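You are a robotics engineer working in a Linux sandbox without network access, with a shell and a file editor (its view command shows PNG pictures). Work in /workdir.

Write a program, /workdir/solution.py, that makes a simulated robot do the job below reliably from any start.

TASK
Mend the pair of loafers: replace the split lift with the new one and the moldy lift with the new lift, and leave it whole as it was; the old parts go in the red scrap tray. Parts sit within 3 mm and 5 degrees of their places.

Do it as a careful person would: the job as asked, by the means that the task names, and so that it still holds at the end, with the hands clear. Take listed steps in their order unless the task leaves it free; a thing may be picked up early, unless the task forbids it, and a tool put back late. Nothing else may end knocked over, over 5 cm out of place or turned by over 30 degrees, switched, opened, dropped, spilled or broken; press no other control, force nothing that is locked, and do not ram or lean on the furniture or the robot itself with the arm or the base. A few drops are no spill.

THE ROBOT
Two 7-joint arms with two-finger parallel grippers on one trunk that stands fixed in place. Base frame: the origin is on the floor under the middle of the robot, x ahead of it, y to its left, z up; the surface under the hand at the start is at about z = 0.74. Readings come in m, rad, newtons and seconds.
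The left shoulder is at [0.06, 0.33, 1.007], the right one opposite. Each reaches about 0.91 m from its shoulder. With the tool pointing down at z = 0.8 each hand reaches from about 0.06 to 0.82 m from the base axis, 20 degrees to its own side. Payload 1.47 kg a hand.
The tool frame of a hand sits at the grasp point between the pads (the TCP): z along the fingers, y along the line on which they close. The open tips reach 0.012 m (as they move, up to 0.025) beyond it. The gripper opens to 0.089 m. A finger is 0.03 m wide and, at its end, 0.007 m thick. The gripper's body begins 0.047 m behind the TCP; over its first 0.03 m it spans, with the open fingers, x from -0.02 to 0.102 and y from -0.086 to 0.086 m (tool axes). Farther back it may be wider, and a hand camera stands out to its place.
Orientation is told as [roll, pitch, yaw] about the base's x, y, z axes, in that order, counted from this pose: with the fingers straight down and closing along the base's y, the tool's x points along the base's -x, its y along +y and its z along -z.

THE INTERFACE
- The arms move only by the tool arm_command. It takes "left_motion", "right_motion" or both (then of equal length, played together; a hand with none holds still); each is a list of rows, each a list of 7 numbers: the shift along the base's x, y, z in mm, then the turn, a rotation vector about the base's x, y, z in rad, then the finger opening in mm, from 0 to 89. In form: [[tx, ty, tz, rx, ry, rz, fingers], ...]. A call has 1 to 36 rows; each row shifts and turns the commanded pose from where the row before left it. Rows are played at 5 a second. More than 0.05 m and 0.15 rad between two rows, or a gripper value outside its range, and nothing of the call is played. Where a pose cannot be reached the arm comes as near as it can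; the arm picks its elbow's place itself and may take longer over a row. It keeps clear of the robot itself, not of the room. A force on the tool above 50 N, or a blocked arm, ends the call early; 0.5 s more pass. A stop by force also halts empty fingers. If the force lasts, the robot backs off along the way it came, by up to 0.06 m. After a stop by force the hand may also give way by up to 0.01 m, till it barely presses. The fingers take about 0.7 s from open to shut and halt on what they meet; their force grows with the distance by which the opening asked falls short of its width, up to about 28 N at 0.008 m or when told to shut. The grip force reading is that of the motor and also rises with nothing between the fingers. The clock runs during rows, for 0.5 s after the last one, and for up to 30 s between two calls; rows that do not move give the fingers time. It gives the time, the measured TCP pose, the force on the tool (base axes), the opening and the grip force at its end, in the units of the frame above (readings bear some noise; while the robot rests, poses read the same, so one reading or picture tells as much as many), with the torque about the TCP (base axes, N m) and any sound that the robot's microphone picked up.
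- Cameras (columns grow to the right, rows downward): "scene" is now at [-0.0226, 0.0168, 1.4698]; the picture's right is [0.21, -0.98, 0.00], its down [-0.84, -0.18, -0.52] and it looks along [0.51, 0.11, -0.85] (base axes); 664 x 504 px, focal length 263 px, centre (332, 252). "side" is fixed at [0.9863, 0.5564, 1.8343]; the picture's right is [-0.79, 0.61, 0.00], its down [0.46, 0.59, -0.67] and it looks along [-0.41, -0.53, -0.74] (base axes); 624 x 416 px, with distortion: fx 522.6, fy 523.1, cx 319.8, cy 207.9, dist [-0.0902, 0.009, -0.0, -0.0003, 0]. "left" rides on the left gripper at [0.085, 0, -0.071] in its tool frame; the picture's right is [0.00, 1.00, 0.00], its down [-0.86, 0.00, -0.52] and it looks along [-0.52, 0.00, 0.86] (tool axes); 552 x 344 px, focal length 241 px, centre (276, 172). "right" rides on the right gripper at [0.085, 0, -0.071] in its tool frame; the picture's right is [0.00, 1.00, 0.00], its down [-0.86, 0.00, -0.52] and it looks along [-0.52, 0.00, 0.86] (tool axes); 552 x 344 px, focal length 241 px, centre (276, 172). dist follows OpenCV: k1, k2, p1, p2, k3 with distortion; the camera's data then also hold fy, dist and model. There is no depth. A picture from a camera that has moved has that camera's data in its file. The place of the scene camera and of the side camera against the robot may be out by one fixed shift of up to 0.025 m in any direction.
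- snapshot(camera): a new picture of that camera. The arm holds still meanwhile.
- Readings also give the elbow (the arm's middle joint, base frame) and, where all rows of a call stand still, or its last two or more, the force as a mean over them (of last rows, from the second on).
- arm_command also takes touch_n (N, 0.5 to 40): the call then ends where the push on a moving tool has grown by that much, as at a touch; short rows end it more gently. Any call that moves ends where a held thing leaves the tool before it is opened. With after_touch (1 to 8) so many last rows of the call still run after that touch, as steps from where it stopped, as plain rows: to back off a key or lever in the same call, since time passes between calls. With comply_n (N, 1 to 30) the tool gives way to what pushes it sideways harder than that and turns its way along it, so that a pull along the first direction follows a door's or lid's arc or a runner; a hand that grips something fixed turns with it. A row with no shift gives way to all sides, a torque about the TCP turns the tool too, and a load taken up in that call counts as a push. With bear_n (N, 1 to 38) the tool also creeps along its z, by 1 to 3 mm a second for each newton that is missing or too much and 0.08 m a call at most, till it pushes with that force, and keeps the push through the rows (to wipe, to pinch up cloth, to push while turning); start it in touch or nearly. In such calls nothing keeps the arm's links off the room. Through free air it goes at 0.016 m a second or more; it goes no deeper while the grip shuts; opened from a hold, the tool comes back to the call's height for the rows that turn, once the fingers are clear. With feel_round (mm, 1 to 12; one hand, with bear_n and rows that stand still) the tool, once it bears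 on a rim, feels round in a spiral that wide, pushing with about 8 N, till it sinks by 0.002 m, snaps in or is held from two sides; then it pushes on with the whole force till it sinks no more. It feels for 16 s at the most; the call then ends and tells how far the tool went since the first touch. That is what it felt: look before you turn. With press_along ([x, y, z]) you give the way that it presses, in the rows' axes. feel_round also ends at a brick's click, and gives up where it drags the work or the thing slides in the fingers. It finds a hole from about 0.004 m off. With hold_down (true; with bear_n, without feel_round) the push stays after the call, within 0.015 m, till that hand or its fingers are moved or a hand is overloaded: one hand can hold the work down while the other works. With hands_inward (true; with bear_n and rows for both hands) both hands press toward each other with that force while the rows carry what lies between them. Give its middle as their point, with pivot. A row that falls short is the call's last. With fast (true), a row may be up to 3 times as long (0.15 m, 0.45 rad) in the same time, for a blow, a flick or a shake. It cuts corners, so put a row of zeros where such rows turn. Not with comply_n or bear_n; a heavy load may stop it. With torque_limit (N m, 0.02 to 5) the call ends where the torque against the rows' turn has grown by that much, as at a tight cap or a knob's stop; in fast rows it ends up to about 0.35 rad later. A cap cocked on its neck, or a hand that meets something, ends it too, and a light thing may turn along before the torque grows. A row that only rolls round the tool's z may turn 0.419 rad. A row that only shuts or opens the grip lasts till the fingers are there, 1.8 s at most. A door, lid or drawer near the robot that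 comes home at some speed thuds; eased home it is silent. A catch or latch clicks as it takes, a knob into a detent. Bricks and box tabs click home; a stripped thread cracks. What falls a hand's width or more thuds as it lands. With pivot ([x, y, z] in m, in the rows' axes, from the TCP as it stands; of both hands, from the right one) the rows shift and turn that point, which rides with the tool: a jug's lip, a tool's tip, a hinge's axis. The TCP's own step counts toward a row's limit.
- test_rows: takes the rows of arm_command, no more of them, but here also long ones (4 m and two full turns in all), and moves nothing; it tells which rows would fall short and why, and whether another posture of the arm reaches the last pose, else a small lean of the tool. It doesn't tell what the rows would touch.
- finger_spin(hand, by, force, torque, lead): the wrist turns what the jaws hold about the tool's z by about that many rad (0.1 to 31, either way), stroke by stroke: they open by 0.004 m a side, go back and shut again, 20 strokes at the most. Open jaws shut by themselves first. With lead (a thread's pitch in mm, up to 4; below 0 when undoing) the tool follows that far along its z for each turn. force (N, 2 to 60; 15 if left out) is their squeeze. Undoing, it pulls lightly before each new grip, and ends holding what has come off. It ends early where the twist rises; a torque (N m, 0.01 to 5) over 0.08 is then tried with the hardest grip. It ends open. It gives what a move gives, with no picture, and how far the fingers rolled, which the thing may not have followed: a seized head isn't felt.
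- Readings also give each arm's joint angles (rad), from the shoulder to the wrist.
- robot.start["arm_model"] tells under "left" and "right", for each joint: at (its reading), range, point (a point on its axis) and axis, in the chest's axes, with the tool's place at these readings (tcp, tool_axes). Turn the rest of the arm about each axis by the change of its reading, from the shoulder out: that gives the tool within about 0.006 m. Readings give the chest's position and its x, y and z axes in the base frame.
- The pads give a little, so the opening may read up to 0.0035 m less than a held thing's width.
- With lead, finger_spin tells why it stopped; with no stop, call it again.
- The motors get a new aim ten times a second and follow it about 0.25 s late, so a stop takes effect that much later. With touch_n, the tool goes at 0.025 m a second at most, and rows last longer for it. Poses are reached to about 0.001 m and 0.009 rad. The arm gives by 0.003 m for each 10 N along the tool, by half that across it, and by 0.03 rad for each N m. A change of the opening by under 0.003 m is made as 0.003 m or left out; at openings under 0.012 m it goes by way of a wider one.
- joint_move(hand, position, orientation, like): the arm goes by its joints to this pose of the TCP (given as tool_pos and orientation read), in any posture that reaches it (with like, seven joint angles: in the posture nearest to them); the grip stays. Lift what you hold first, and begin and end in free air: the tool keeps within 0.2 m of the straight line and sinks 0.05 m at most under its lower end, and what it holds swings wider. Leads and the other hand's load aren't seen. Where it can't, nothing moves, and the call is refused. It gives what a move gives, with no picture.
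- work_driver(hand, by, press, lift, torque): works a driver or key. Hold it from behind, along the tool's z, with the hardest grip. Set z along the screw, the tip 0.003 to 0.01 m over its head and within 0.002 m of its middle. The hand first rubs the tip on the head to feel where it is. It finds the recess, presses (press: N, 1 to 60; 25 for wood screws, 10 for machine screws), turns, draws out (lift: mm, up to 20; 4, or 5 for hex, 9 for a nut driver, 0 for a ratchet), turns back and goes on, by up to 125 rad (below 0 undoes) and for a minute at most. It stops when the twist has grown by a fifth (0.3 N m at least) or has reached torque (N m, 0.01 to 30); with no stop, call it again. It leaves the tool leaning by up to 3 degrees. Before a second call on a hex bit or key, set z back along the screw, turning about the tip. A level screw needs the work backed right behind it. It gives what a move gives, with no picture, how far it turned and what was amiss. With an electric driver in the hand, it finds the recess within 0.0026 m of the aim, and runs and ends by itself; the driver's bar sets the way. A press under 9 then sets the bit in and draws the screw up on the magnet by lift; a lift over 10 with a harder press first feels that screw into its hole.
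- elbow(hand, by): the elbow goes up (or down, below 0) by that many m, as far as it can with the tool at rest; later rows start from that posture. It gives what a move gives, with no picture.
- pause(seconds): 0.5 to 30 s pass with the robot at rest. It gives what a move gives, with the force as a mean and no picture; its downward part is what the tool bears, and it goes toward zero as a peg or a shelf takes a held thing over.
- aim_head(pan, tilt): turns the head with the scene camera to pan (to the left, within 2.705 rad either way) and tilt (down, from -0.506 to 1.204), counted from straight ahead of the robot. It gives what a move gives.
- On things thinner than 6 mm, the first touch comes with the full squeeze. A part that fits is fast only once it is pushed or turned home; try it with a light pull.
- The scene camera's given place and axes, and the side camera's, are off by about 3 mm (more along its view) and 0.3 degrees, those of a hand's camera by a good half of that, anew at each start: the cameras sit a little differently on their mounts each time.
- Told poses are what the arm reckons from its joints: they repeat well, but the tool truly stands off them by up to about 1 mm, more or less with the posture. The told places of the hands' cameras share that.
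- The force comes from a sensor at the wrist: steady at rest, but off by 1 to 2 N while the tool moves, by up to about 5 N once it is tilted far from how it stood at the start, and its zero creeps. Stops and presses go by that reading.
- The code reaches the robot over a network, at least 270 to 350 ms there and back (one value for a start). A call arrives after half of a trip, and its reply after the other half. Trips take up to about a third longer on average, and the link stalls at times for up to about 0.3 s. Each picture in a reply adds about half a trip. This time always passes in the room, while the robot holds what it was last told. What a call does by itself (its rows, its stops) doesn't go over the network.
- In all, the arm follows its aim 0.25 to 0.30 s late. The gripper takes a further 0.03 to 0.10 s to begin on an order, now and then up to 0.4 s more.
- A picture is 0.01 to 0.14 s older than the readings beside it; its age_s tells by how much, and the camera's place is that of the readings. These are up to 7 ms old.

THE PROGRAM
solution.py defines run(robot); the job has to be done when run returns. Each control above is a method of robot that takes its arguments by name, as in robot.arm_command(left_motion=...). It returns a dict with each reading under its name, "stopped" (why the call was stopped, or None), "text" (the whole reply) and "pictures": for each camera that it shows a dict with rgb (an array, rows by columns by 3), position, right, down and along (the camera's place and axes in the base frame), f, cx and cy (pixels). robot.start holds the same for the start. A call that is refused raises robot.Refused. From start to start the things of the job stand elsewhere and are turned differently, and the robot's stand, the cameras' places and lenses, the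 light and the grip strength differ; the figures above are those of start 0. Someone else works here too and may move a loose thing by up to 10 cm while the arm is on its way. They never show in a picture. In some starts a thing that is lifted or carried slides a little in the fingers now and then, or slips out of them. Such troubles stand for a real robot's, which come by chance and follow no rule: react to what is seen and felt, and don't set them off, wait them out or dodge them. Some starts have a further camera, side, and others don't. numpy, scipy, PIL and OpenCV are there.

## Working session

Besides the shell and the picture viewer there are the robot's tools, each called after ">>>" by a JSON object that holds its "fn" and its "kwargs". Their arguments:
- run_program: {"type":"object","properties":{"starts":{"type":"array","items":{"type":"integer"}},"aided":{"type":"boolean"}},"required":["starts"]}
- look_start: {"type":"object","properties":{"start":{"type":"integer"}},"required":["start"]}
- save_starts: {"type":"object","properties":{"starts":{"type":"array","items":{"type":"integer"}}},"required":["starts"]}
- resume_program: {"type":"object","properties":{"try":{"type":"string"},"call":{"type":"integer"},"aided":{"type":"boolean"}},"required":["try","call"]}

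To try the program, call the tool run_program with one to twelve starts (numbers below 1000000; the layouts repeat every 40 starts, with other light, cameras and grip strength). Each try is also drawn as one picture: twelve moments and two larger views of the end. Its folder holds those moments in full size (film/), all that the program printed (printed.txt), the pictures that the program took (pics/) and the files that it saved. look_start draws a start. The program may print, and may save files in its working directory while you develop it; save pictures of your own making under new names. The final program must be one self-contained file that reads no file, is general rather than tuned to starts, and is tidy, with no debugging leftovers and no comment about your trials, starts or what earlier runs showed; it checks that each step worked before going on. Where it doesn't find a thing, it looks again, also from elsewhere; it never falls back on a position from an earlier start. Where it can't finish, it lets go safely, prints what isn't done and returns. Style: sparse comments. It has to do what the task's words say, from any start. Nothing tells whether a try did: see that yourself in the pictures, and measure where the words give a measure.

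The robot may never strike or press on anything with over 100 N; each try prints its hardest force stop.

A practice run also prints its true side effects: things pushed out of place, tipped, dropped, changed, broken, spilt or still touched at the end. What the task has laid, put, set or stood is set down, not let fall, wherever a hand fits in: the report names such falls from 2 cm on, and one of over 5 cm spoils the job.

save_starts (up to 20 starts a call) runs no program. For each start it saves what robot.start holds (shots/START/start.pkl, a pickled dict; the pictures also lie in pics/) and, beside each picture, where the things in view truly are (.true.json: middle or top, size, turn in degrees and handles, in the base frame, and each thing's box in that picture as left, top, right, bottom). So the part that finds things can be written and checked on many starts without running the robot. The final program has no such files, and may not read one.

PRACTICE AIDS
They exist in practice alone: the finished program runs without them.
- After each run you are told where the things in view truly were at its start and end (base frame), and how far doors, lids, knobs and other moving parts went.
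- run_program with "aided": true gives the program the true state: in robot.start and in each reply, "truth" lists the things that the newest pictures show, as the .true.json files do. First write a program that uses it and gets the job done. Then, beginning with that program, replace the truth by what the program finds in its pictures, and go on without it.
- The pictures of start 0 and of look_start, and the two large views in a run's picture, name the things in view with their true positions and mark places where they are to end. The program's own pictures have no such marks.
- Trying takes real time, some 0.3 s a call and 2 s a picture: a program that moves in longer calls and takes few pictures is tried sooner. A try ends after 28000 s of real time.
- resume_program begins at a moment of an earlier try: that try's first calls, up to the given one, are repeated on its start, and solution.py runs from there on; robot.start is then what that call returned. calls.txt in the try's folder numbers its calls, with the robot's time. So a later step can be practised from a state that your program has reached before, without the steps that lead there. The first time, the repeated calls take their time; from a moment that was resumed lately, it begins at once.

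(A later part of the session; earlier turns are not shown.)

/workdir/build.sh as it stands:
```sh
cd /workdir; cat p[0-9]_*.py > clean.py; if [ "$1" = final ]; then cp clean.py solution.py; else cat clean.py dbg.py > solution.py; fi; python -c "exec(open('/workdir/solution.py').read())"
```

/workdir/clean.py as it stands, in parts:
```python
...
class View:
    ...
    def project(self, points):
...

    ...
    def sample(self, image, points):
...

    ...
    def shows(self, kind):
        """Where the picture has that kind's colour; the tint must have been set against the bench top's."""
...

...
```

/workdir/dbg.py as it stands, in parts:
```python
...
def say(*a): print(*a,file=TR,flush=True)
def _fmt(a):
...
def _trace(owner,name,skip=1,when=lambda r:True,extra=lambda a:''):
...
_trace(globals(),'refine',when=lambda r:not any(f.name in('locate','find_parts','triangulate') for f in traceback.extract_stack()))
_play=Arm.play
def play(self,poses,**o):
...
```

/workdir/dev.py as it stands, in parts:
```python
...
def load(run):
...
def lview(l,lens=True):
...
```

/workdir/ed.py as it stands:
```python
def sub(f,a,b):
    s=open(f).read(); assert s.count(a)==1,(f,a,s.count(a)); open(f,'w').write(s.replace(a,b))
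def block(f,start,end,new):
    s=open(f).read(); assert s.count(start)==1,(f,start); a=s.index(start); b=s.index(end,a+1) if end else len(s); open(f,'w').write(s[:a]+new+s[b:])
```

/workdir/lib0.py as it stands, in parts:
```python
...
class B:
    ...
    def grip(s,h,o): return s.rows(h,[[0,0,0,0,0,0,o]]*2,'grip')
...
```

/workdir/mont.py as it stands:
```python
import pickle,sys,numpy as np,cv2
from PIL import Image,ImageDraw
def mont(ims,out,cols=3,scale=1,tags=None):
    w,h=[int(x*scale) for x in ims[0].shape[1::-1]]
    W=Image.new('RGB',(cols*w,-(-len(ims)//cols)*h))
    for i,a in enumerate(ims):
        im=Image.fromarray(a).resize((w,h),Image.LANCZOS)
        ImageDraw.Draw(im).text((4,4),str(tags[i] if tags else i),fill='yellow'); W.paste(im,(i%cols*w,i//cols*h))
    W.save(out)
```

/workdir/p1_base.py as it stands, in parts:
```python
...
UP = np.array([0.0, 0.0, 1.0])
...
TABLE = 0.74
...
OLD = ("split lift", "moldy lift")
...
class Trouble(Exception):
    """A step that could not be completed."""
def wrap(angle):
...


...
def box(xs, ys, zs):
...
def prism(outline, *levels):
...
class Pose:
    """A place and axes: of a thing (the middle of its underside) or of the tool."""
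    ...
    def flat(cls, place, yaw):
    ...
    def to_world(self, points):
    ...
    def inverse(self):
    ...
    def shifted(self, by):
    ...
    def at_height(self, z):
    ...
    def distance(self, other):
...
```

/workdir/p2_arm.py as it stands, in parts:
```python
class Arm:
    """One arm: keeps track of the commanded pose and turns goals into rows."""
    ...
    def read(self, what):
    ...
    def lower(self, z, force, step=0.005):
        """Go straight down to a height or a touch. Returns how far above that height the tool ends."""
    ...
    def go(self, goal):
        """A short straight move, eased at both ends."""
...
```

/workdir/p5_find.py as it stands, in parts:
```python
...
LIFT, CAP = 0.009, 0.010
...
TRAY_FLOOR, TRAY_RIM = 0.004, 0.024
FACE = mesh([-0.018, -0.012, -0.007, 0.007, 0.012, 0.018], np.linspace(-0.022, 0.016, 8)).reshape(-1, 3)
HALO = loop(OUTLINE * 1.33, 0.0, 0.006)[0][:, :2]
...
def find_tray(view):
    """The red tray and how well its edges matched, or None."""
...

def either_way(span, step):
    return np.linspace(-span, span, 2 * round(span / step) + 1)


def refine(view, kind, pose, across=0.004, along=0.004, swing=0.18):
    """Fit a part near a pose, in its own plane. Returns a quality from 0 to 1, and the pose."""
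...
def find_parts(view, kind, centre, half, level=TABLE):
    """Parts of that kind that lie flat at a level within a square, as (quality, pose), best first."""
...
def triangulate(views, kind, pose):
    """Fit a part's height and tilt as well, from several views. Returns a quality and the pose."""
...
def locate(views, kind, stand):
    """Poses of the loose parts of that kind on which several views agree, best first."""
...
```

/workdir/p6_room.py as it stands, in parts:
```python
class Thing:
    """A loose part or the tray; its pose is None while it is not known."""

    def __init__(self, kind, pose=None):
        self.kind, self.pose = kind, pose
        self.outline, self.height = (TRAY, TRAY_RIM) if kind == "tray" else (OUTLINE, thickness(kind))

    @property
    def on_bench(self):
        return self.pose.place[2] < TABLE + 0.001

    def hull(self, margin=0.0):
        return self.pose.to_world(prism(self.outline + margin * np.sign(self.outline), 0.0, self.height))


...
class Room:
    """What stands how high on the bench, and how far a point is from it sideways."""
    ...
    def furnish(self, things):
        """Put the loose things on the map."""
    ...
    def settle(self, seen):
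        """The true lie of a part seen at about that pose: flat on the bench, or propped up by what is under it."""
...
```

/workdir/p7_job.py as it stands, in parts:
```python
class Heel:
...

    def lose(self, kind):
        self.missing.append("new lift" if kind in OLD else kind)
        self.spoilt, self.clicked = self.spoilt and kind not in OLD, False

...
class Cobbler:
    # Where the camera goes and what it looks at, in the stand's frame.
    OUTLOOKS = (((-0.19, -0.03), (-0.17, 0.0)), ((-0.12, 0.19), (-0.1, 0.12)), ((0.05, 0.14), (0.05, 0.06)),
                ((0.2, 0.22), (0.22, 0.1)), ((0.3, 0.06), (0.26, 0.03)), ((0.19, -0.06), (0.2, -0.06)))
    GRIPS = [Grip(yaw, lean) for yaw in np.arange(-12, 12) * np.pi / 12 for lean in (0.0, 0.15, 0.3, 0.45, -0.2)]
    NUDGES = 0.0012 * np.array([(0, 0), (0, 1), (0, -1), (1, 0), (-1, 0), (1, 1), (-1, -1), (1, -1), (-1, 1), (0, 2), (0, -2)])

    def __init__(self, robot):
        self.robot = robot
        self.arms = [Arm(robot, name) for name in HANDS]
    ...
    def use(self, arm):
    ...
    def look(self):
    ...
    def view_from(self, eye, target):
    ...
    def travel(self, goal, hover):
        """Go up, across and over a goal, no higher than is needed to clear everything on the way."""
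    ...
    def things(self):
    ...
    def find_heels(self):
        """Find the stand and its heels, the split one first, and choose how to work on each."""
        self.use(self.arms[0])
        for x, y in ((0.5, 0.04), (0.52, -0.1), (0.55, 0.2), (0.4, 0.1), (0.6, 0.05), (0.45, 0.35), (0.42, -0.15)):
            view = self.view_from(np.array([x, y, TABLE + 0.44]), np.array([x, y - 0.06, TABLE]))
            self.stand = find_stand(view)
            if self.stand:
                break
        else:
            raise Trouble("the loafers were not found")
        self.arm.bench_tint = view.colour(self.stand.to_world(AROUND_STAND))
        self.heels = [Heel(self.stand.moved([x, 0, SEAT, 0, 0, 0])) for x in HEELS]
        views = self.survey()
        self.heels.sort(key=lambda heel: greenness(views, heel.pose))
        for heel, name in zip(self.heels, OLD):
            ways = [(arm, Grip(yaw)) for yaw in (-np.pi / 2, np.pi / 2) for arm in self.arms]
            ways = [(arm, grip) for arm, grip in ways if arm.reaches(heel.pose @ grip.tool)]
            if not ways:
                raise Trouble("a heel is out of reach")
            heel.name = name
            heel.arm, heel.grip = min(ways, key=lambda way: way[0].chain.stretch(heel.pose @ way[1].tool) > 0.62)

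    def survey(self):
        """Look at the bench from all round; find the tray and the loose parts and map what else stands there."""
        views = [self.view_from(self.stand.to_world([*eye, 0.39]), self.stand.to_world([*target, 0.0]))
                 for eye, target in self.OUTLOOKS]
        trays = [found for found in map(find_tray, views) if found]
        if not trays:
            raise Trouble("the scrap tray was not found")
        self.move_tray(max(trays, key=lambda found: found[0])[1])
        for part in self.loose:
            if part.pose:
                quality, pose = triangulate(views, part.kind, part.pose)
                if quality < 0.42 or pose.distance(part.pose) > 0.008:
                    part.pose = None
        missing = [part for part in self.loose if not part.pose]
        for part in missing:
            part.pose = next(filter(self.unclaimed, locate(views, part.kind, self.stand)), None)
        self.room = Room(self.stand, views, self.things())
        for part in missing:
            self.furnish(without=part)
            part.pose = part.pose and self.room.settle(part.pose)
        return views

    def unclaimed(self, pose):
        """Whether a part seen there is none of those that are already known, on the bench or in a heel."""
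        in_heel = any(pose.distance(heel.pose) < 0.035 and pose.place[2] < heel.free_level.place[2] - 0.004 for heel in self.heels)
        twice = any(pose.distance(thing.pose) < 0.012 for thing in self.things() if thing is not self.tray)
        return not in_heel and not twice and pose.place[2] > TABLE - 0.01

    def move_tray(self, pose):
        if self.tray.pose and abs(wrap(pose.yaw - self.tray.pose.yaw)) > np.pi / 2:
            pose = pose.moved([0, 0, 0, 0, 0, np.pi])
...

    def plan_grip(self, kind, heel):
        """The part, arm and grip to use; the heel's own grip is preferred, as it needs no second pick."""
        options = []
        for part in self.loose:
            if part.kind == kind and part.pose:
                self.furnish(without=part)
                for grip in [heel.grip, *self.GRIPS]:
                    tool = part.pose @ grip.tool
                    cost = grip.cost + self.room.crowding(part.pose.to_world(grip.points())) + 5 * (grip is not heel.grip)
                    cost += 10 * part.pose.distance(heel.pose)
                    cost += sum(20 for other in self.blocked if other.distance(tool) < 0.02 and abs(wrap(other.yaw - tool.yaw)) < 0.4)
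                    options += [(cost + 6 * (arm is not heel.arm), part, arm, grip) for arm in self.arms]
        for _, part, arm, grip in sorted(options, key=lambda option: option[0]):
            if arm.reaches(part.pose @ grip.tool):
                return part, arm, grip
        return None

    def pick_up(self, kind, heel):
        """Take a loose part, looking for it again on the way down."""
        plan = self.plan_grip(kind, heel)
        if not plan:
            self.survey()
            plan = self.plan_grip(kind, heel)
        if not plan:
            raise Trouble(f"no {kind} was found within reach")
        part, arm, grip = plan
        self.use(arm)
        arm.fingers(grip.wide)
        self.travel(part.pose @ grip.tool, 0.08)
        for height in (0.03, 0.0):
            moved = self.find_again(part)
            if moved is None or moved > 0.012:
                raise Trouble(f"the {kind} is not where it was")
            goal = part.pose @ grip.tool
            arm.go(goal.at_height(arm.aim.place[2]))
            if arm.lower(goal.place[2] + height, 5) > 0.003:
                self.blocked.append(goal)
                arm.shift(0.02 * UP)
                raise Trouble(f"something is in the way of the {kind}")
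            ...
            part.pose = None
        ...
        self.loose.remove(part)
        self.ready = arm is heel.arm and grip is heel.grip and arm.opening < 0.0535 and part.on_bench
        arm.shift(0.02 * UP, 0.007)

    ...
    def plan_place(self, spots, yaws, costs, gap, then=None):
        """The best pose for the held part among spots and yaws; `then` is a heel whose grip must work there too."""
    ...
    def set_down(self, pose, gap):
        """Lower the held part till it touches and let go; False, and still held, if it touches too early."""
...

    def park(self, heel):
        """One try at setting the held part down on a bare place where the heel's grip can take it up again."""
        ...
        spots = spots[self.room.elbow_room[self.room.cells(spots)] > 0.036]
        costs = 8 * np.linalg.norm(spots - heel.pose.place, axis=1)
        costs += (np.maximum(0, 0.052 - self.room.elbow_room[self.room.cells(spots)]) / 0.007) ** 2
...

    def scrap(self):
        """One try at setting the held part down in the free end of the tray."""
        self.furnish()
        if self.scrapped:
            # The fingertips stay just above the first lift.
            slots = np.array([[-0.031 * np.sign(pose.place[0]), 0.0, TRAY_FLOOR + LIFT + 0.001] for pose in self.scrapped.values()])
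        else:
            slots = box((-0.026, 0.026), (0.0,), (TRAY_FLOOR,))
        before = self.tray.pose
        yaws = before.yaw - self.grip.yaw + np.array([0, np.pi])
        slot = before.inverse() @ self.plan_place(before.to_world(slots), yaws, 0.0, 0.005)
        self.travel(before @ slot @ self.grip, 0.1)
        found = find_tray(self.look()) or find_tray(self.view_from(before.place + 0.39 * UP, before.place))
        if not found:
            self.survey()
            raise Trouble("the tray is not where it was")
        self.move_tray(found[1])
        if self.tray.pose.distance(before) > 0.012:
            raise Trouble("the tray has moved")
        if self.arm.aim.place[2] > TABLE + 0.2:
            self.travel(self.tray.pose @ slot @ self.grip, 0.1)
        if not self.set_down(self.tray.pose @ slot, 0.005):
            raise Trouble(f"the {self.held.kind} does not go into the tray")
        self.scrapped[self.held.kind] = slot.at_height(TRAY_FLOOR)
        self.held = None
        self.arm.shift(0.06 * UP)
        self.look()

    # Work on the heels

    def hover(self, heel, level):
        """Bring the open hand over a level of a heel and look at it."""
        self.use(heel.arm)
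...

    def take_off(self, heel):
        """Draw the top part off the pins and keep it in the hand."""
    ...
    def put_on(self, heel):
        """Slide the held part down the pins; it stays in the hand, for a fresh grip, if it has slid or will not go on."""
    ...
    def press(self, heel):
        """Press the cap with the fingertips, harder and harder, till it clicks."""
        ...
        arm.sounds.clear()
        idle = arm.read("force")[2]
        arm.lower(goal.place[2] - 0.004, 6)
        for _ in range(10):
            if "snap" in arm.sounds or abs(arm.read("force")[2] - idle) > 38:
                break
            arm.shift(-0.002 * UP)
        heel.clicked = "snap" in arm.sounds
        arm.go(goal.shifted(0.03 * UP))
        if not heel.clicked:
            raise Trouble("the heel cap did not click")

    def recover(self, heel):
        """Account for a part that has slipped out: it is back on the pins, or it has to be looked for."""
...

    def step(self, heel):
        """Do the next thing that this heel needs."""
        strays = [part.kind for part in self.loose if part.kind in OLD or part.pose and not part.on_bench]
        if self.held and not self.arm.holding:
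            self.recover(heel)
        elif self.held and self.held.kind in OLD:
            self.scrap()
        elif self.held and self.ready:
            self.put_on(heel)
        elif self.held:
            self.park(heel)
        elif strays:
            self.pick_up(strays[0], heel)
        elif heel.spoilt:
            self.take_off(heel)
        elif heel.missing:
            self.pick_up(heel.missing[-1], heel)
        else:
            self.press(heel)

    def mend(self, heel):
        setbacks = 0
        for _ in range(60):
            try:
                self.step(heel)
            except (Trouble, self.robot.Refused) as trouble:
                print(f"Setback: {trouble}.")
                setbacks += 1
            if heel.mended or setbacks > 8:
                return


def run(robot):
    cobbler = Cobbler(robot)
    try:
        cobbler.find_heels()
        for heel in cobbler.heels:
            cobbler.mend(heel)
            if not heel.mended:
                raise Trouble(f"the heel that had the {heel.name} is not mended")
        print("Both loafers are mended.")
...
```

View /workdir/v/a.png

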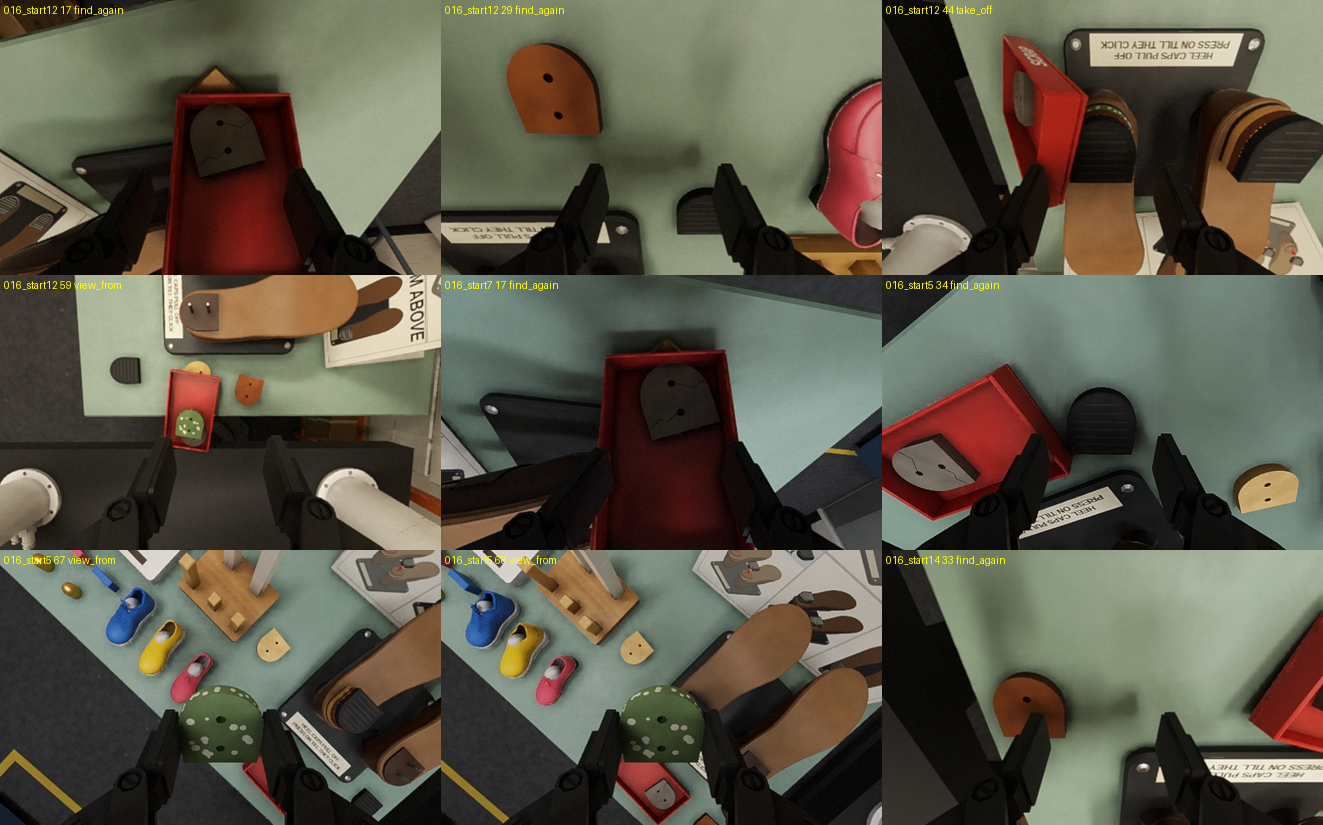

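```bash
cd /workdir && grep -h "survey" runs/016_start*/trace.txt | grep -v "!!" | grep "\[t[0-9][0-9] " | cut -c1-170; cat > t.py <<'E'
from dev import *
L=load('016_start4')
V=[lview(l) for l in L[1:7]]
p=Pose.flat([.543,-.17,.74],np.radians(15+180))
for v in V: print(np.round(refine(v,'new lift',p)[0],2), v.project(p.place).round(), [round(q,2) for q,_ in find_parts(v,'new lift',p.place,.05,TABLE+.005)])
print(triangulate(V,'new lift',p)[0])
mont([v.rgb.astype(np.uint8) for v in V],'v/a.png',3,.8)
E
python t.py
```

```text
 survey() -> (.,.,.,.,.,.) (new lift@P(0.6407,0.0616,0.7400;-127.2),new lift@None)tray@P(0.3492,0.1184,0.7400;0.1) [t34 pic6]
 survey() -> (.,.,.,.,.,.) (new lift@P(0.5402,-0.0784,0.7400;-152.6),new lift@P(0.6514,0.0006,0.7400;-139.0))tray@P(0.3992,-0.0276,0.7400;-0.1) [t31 pic6]
 survey() -> (.,.,.,.,.,.) (new lift@P(0.3127,-0.0237,0.7400;-145.6),new lift@P(0.6535,-0.1261,0.7400;47.4))tray@P(0.4605,0.0916,0.7400;1.8) [t34 pic6]
 survey() -> (.,.,.,.,.,.) (new lift@P(0.7056,-0.2166,0.7400;-33.4),new lift@P(0.6265,-0.0027,0.7400;-81.9))tray@P(0.3985,0.0196,0.7400;0.2) [t32 pic6]
 survey() -> (.,.,.,.,.,.) (new lift@P(0.6404,0.1109,0.7400;-76.5),new lift@P(0.6107,-0.0510,0.7400;151.3))tray@P(0.4708,0.1112,0.7400;164.3) [t35 pic6]
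 survey() -> (.,.,.,.,.,.) (new lift@P(0.7353,-0.0632,0.7400;174.0),new lift@P(0.5986,0.0454,0.7400;-88.2))tray@P(0.4493,0.0202,0.7400;0.0) [t32 pic6]
 survey() -> (.,.,.,.,.,.) (new lift@P(0.7538,0.1544,0.7400;124.0),new lift@P(0.7042,0.0285,0.7400;85.2))tray@P(0.5349,0.1334,0.7400;151.1) [t33 pic6]
 survey() -> (.,.,.,.,.,.) (new lift@P(0.7286,0.0058,0.7400;-127.9),new lift@P(0.6745,0.1157,0.7400;-13.4))tray@P(0.5034,0.1263,0.7400;171.8) [t31 pic6]
 survey() -> (.,.,.,.,.,.) (new lift@P(0.6944,0.1222,0.7400;-176.9),new lift@None)tray@P(0.4115,0.0121,0.7400;45.0) [t35 pic6]
 survey() -> (.,.,.,.,.,.) (new lift@P(0.7168,-0.1963,0.7400;-4.1),new lift@P(0.7044,-0.0279,0.7400;-107.0))tray@P(0.4817,-0.0266,0.7400;-1.9) [t33 pic6]
 survey() -> (.,.,.,.,.,.) (new lift@P(0.3579,-0.0749,0.7400;-36.2),new lift@P(0.7068,-0.1192,0.7400;-14.1))tray@P(0.3997,0.0700,0.7400;0.2) [t30 pic6]
 survey() -> (.,.,.,.,.,.) (new lift@P(0.7256,0.0001,0.7400;156.3),new lift@P(0.5947,0.0940,0.7400;174.4))tray@P(0.4487,0.1227,0.7400;0.2) [t31 pic6]
0.95 [259. 119.] [np.float64(0.96)]
0.3 [355.   1.] [np.float64(0.35)]
0.14 [442.  75.] []
0.09 [550.  65.] []
0.0 [557. 183.] []
0.08 [465. 224.] []
0.0
```

View /workdir/v/a.png

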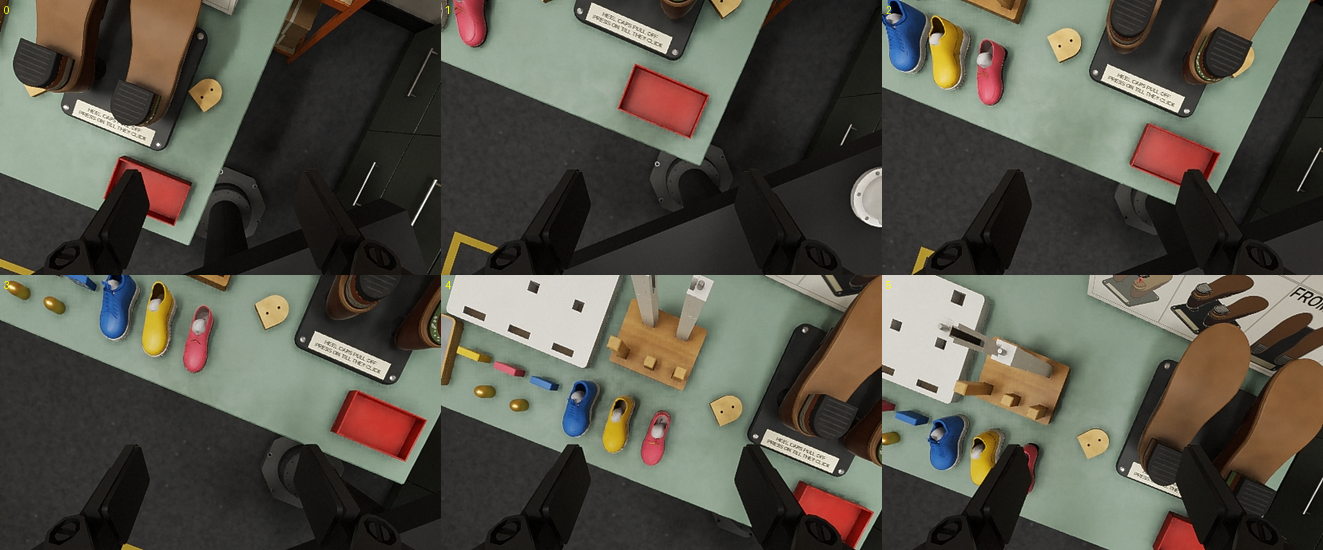

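```bash
cd /workdir && grep -n "survey" runs/016_start0/trace.txt | cut -c1-200
```

```text
1: survey() -> (.,.,.,.,.,.) (new lift@P(0.6407,0.0616,0.7400;-127.2),new lift@None)tray@P(0.3492,0.1184,0.7400;0.1) [t34 pic6]
135: survey() -> (.,.,.,.,.,.) (new lift@P(0.3178,-0.0716,0.7400;-120.3),heel cap@P(0.2896,0.0127,0.7400;59.7),brown lift@P(0.5616,0.0927,0.7400;-0.3))tray@P(0.3727,0.1180,0.7400;-0.0) [t433 pic53]
```

```bash
cd /workdir && cat > t.py <<'E'
from ed import *
f='p7_job.py'
block(f,"    # Where the camera goes","    GRIPS =",'''    # Where the camera goes and what it looks at, in the stand's frame; the second round is for what the first misses.
    OUTLOOKS = ((((-0.19, -0.06), (-0.17, -0.03)), ((-0.17, 0.06), (-0.16, 0.0)), ((-0.12, 0.19), (-0.1, 0.12)),
                 ((0.05, 0.14), (0.05, 0.06)), ((0.2, 0.22), (0.22, 0.1)), ((0.3, 0.06), (0.26, 0.03)),
                 ((0.19, -0.06), (0.2, -0.06))),
                (((0.16, -0.14), (0.17, -0.15)), ((0.15, 0.05), (0.15, 0.02)), ((-0.02, 0.21), (0.0, 0.15)),
                 ((0.0, 0.0), (0.0, -0.04)), ((0.0, -0.11), (0.0, -0.1)), ((-0.17, -0.14), (-0.17, -0.15))))
''')
block(f,"    def survey(self):","    def unclaimed",'''    def survey(self):
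        """Look at the bench from all round, and from further places if something is still missing."""
        views = []
        for outlooks in self.OUTLOOKS:
            views += [self.view_from(self.stand.to_world([*eye, 0.39]), self.stand.to_world([*target, 0.0]))
                      for eye, target in outlooks]
            if self.take_stock(views):
                break
        return views

    def take_stock(self, views):
        """Find the tray and the loose parts, and map what else stands there. Returns whether all were found."""
        trays = [found for found in map(find_tray, views) if found]
        if trays:
            self.move_tray(max(trays, key=lambda found: found[0])[1])
        for part in self.loose:
            if part.pose:
                quality, pose = triangulate(views, part.kind, part.pose)
                if quality < 0.42 or pose.distance(part.pose) > 0.008:
                    part.pose = None
        missing = [part for part in self.loose if not part.pose]
        for part in missing:
            part.pose = next(filter(self.unclaimed, locate(views, part.kind, self.stand)), None)
        self.room = Room(self.stand, views, self.things())
        for part in missing:
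            self.furnish(without=part)
            part.pose = part.pose and self.room.settle(part.pose)
        return bool(trays) and all(part.pose for part in self.loose)

''')
sub(f,'''    def plan_grip(self, kind, heel):''','''    def plan_grip(self, parts, heel):''')
sub(f,'''        for part in self.loose:
            if part.kind == kind and part.pose:
''','''        for part in parts:
            if part.pose:
''')
block(f,"    def pick_up(self, kind, heel):","        part, arm, grip = plan",'''    def pick_up(self, parts, heel):
        """Take one of some like parts, looking for it again on the way down."""
        kind, plan = parts[0].kind, self.plan_grip(parts, heel)
        if not plan:
            self.survey()
            plan = self.plan_grip(parts, heel)
        if not plan:
            raise Trouble(f"no {kind} was found within reach")
''')
sub(f,'''        self.ready = arm is heel.arm and grip is heel.grip and arm.opening < 0.0535 and part.on_bench
''','''        self.ready = arm is heel.arm and grip is heel.grip and arm.opening < 0.0535 and part.on_bench and kind == heel.wanted
''')
sub(f,'''    def lose(self, kind):''','''    @property
    def wanted(self):
        return self.missing[-1] if self.missing and not self.spoilt else None

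    def lose(self, kind):''')
block(f,"    def scrap(self):","    # Work on the heels",'''    def scrap(self):
        """One try at setting the held part down in the free end of the tray, the fingers opening along its length."""
        kind, before = self.held.kind, self.tray.pose
        if self.scrapped:
            # The fingertips stay just above the first lift.
            slots = np.array([[-0.031 * np.sign(pose.place[0]), 0.0, TRAY_FLOOR + LIFT + 0.001] for pose in self.scrapped.values()])
        else:
            slots = box((-0.026, 0.026), (0.0,), (TRAY_FLOOR,))
        self.furnish()
        yaws = before.yaw - self.grip.yaw + np.array([-0.5, 0.5]) * np.pi
        slot = before.inverse() @ self.plan_place(before.to_world(slots), yaws, 0.0, 0.005)
        self.travel(before @ slot @ self.grip, 0.1)
        found = find_tray(self.look())
        if found:
            self.move_tray(found[1])
        else:
            self.survey()
        if self.tray.pose.distance(before) > 0.012 or abs(wrap(self.tray.pose.yaw - before.yaw)) > 0.2:
            raise Trouble("the tray has moved")
        if not found:
            self.travel(self.tray.pose @ slot @ self.grip, 0.1)
        if not self.set_down(self.tray.pose @ slot, 0.005):
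            self.survey()
            raise Trouble(f"the {kind} does not go into the tray")
        self.held, slot = None, slot.at_height(TRAY_FLOOR)
        self.arm.shift(0.06 * UP)
        if not lies_in_tray(self.look(), self.tray.pose @ slot):
            self.loose.append(Thing(kind))
            raise Trouble(f"the {kind} is not seen in the tray")
        self.scrapped[kind] = slot

''')
block(f,"        idle = arm.read(\"force\")[2]\n","        if not heel.clicked:",'''        idle = arm.read("force")
        arm.lower(goal.place[2] - 0.004, 6)
        for _ in range(12):
            push = arm.read("force") - idle
            if "snap" in arm.sounds or push[2] > 38:
                break
            arm.shift(np.r_[1.5e-4 * push[:2], -0.002])
        arm.go(goal.shifted(0.03 * UP))
        heel.clicked = "snap" in arm.sounds
''')
block(f,"    def step(self, heel):",None,'''    def step(self, heel):
        """Do the next thing that this heel needs."""
        strays = [part for part in self.loose if part.tries < 3 and (part.kind in OLD or part.pose and not part.on_bench)]
        if self.held and not self.arm.holding:
            self.recover(heel)
        elif self.held and self.held.kind in OLD:
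            self.scrap()
        elif self.held and self.ready:
            self.put_on(heel)
        elif self.held:
            self.park(heel)
        elif strays:
            strays[0].tries += 1
            self.pick_up(strays[:1], heel)
        elif heel.spoilt:
            self.take_off(heel)
        elif heel.wanted:
            self.pick_up([part for part in self.loose if part.kind == heel.wanted], heel)
        else:
            self.press(heel)

    def attempt(self, action, *arguments):
        try:
            action(*arguments)
            return True
        except (Trouble, self.robot.Refused) as trouble:
            print(f"Setback: {trouble}.")
            return False

    def mend(self, heel):
        setbacks = 0
        for _ in range(60):
            setbacks += not self.attempt(self.step, heel)
            if heel.mended or setbacks > 10:
                return

    def withdraw(self):
        """Set down whatever is still held and take the hand clear."""
        for _ in range(5):
            if self.arm.holding:
                self.attempt(self.park)
        self.attempt(self.rise)

    def left_undone(self):
        mended = [heel.name for heel in self.heels if heel.mended]
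        return ([f"the heel with the {kind} is not mended" for kind in OLD if kind not in mended]
                + [f"the {kind} was not set down in the tray" for kind in OLD if kind not in self.scrapped])


def run(robot):
    cobbler = Cobbler(robot)
    if any(cobbler.attempt(cobbler.find_heels) for _ in range(2)):
        for heel in cobbler.heels:
            cobbler.mend(heel)
            if not heel.mended:
                break
    cobbler.withdraw()
    undone = cobbler.left_undone()
    print(f"Not done: {'; '.join(undone)}." if undone else "Both loafers are mended and the old lifts are in the tray.")
''')
sub(f,'''    def park(self, heel):''','''    def park(self, heel=None):''')
sub(f,'''np.linalg.norm(spots - heel.pose.place, axis=1)''','''np.linalg.norm(spots - (heel.pose if heel else self.arm.aim).place, axis=1)''')
sub(f,'''        views = self.survey()
        self.heels.sort''','''        views = self.survey()
        if not self.tray.pose:
            raise Trouble("the scrap tray was not found")
        self.heels.sort''')
sub(f,'''        self.use(self.arms[0])
''','''        self.stand = None
        self.use(self.arms[0])
''')
sub('p6_room.py','''        self.kind, self.pose = kind, pose
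''','''        self.kind, self.pose, self.tries = kind, pose, 0
''')
sub('p5_find.py','''def either_way(''','''def lies_in_tray(view, pose):
    """Whether something covers the tray's floor at that pose, with red showing round it."""
    red, face = view.shows("tray"), pose.to_world(FACE + LIFT * UP)
    return view.sample(red, face).mean() < 0.3 and view.sample(red, pose.to_world(prism(HALO, 0.0))).mean() > 0.25


def either_way(''')
sub('dbg.py',"_play=Arm.play","""_trace(globals(),'lies_in_tray',extra=lambda a:(a[0].sample(a[0].shows('tray'),a[1].to_world(FACE+LIFT*UP)).mean().round(2),a[0].sample(a[0].shows('tray'),a[1].to_world(prism(HALO,0.))).mean().round(2)))
_shift=Arm.shift
def shift(self,by,*a,**k):
    r=_shift(self,by,*a,**k)
    if traceback.extract_stack()[-2].name=='press': say('     push',_fmt(self.tool),np.round(self.read('force'),1))
    return r
Arm.shift=shift
_play=Arm.play""")
E
python t.py && sh build.sh
```

```text
(no output)
```

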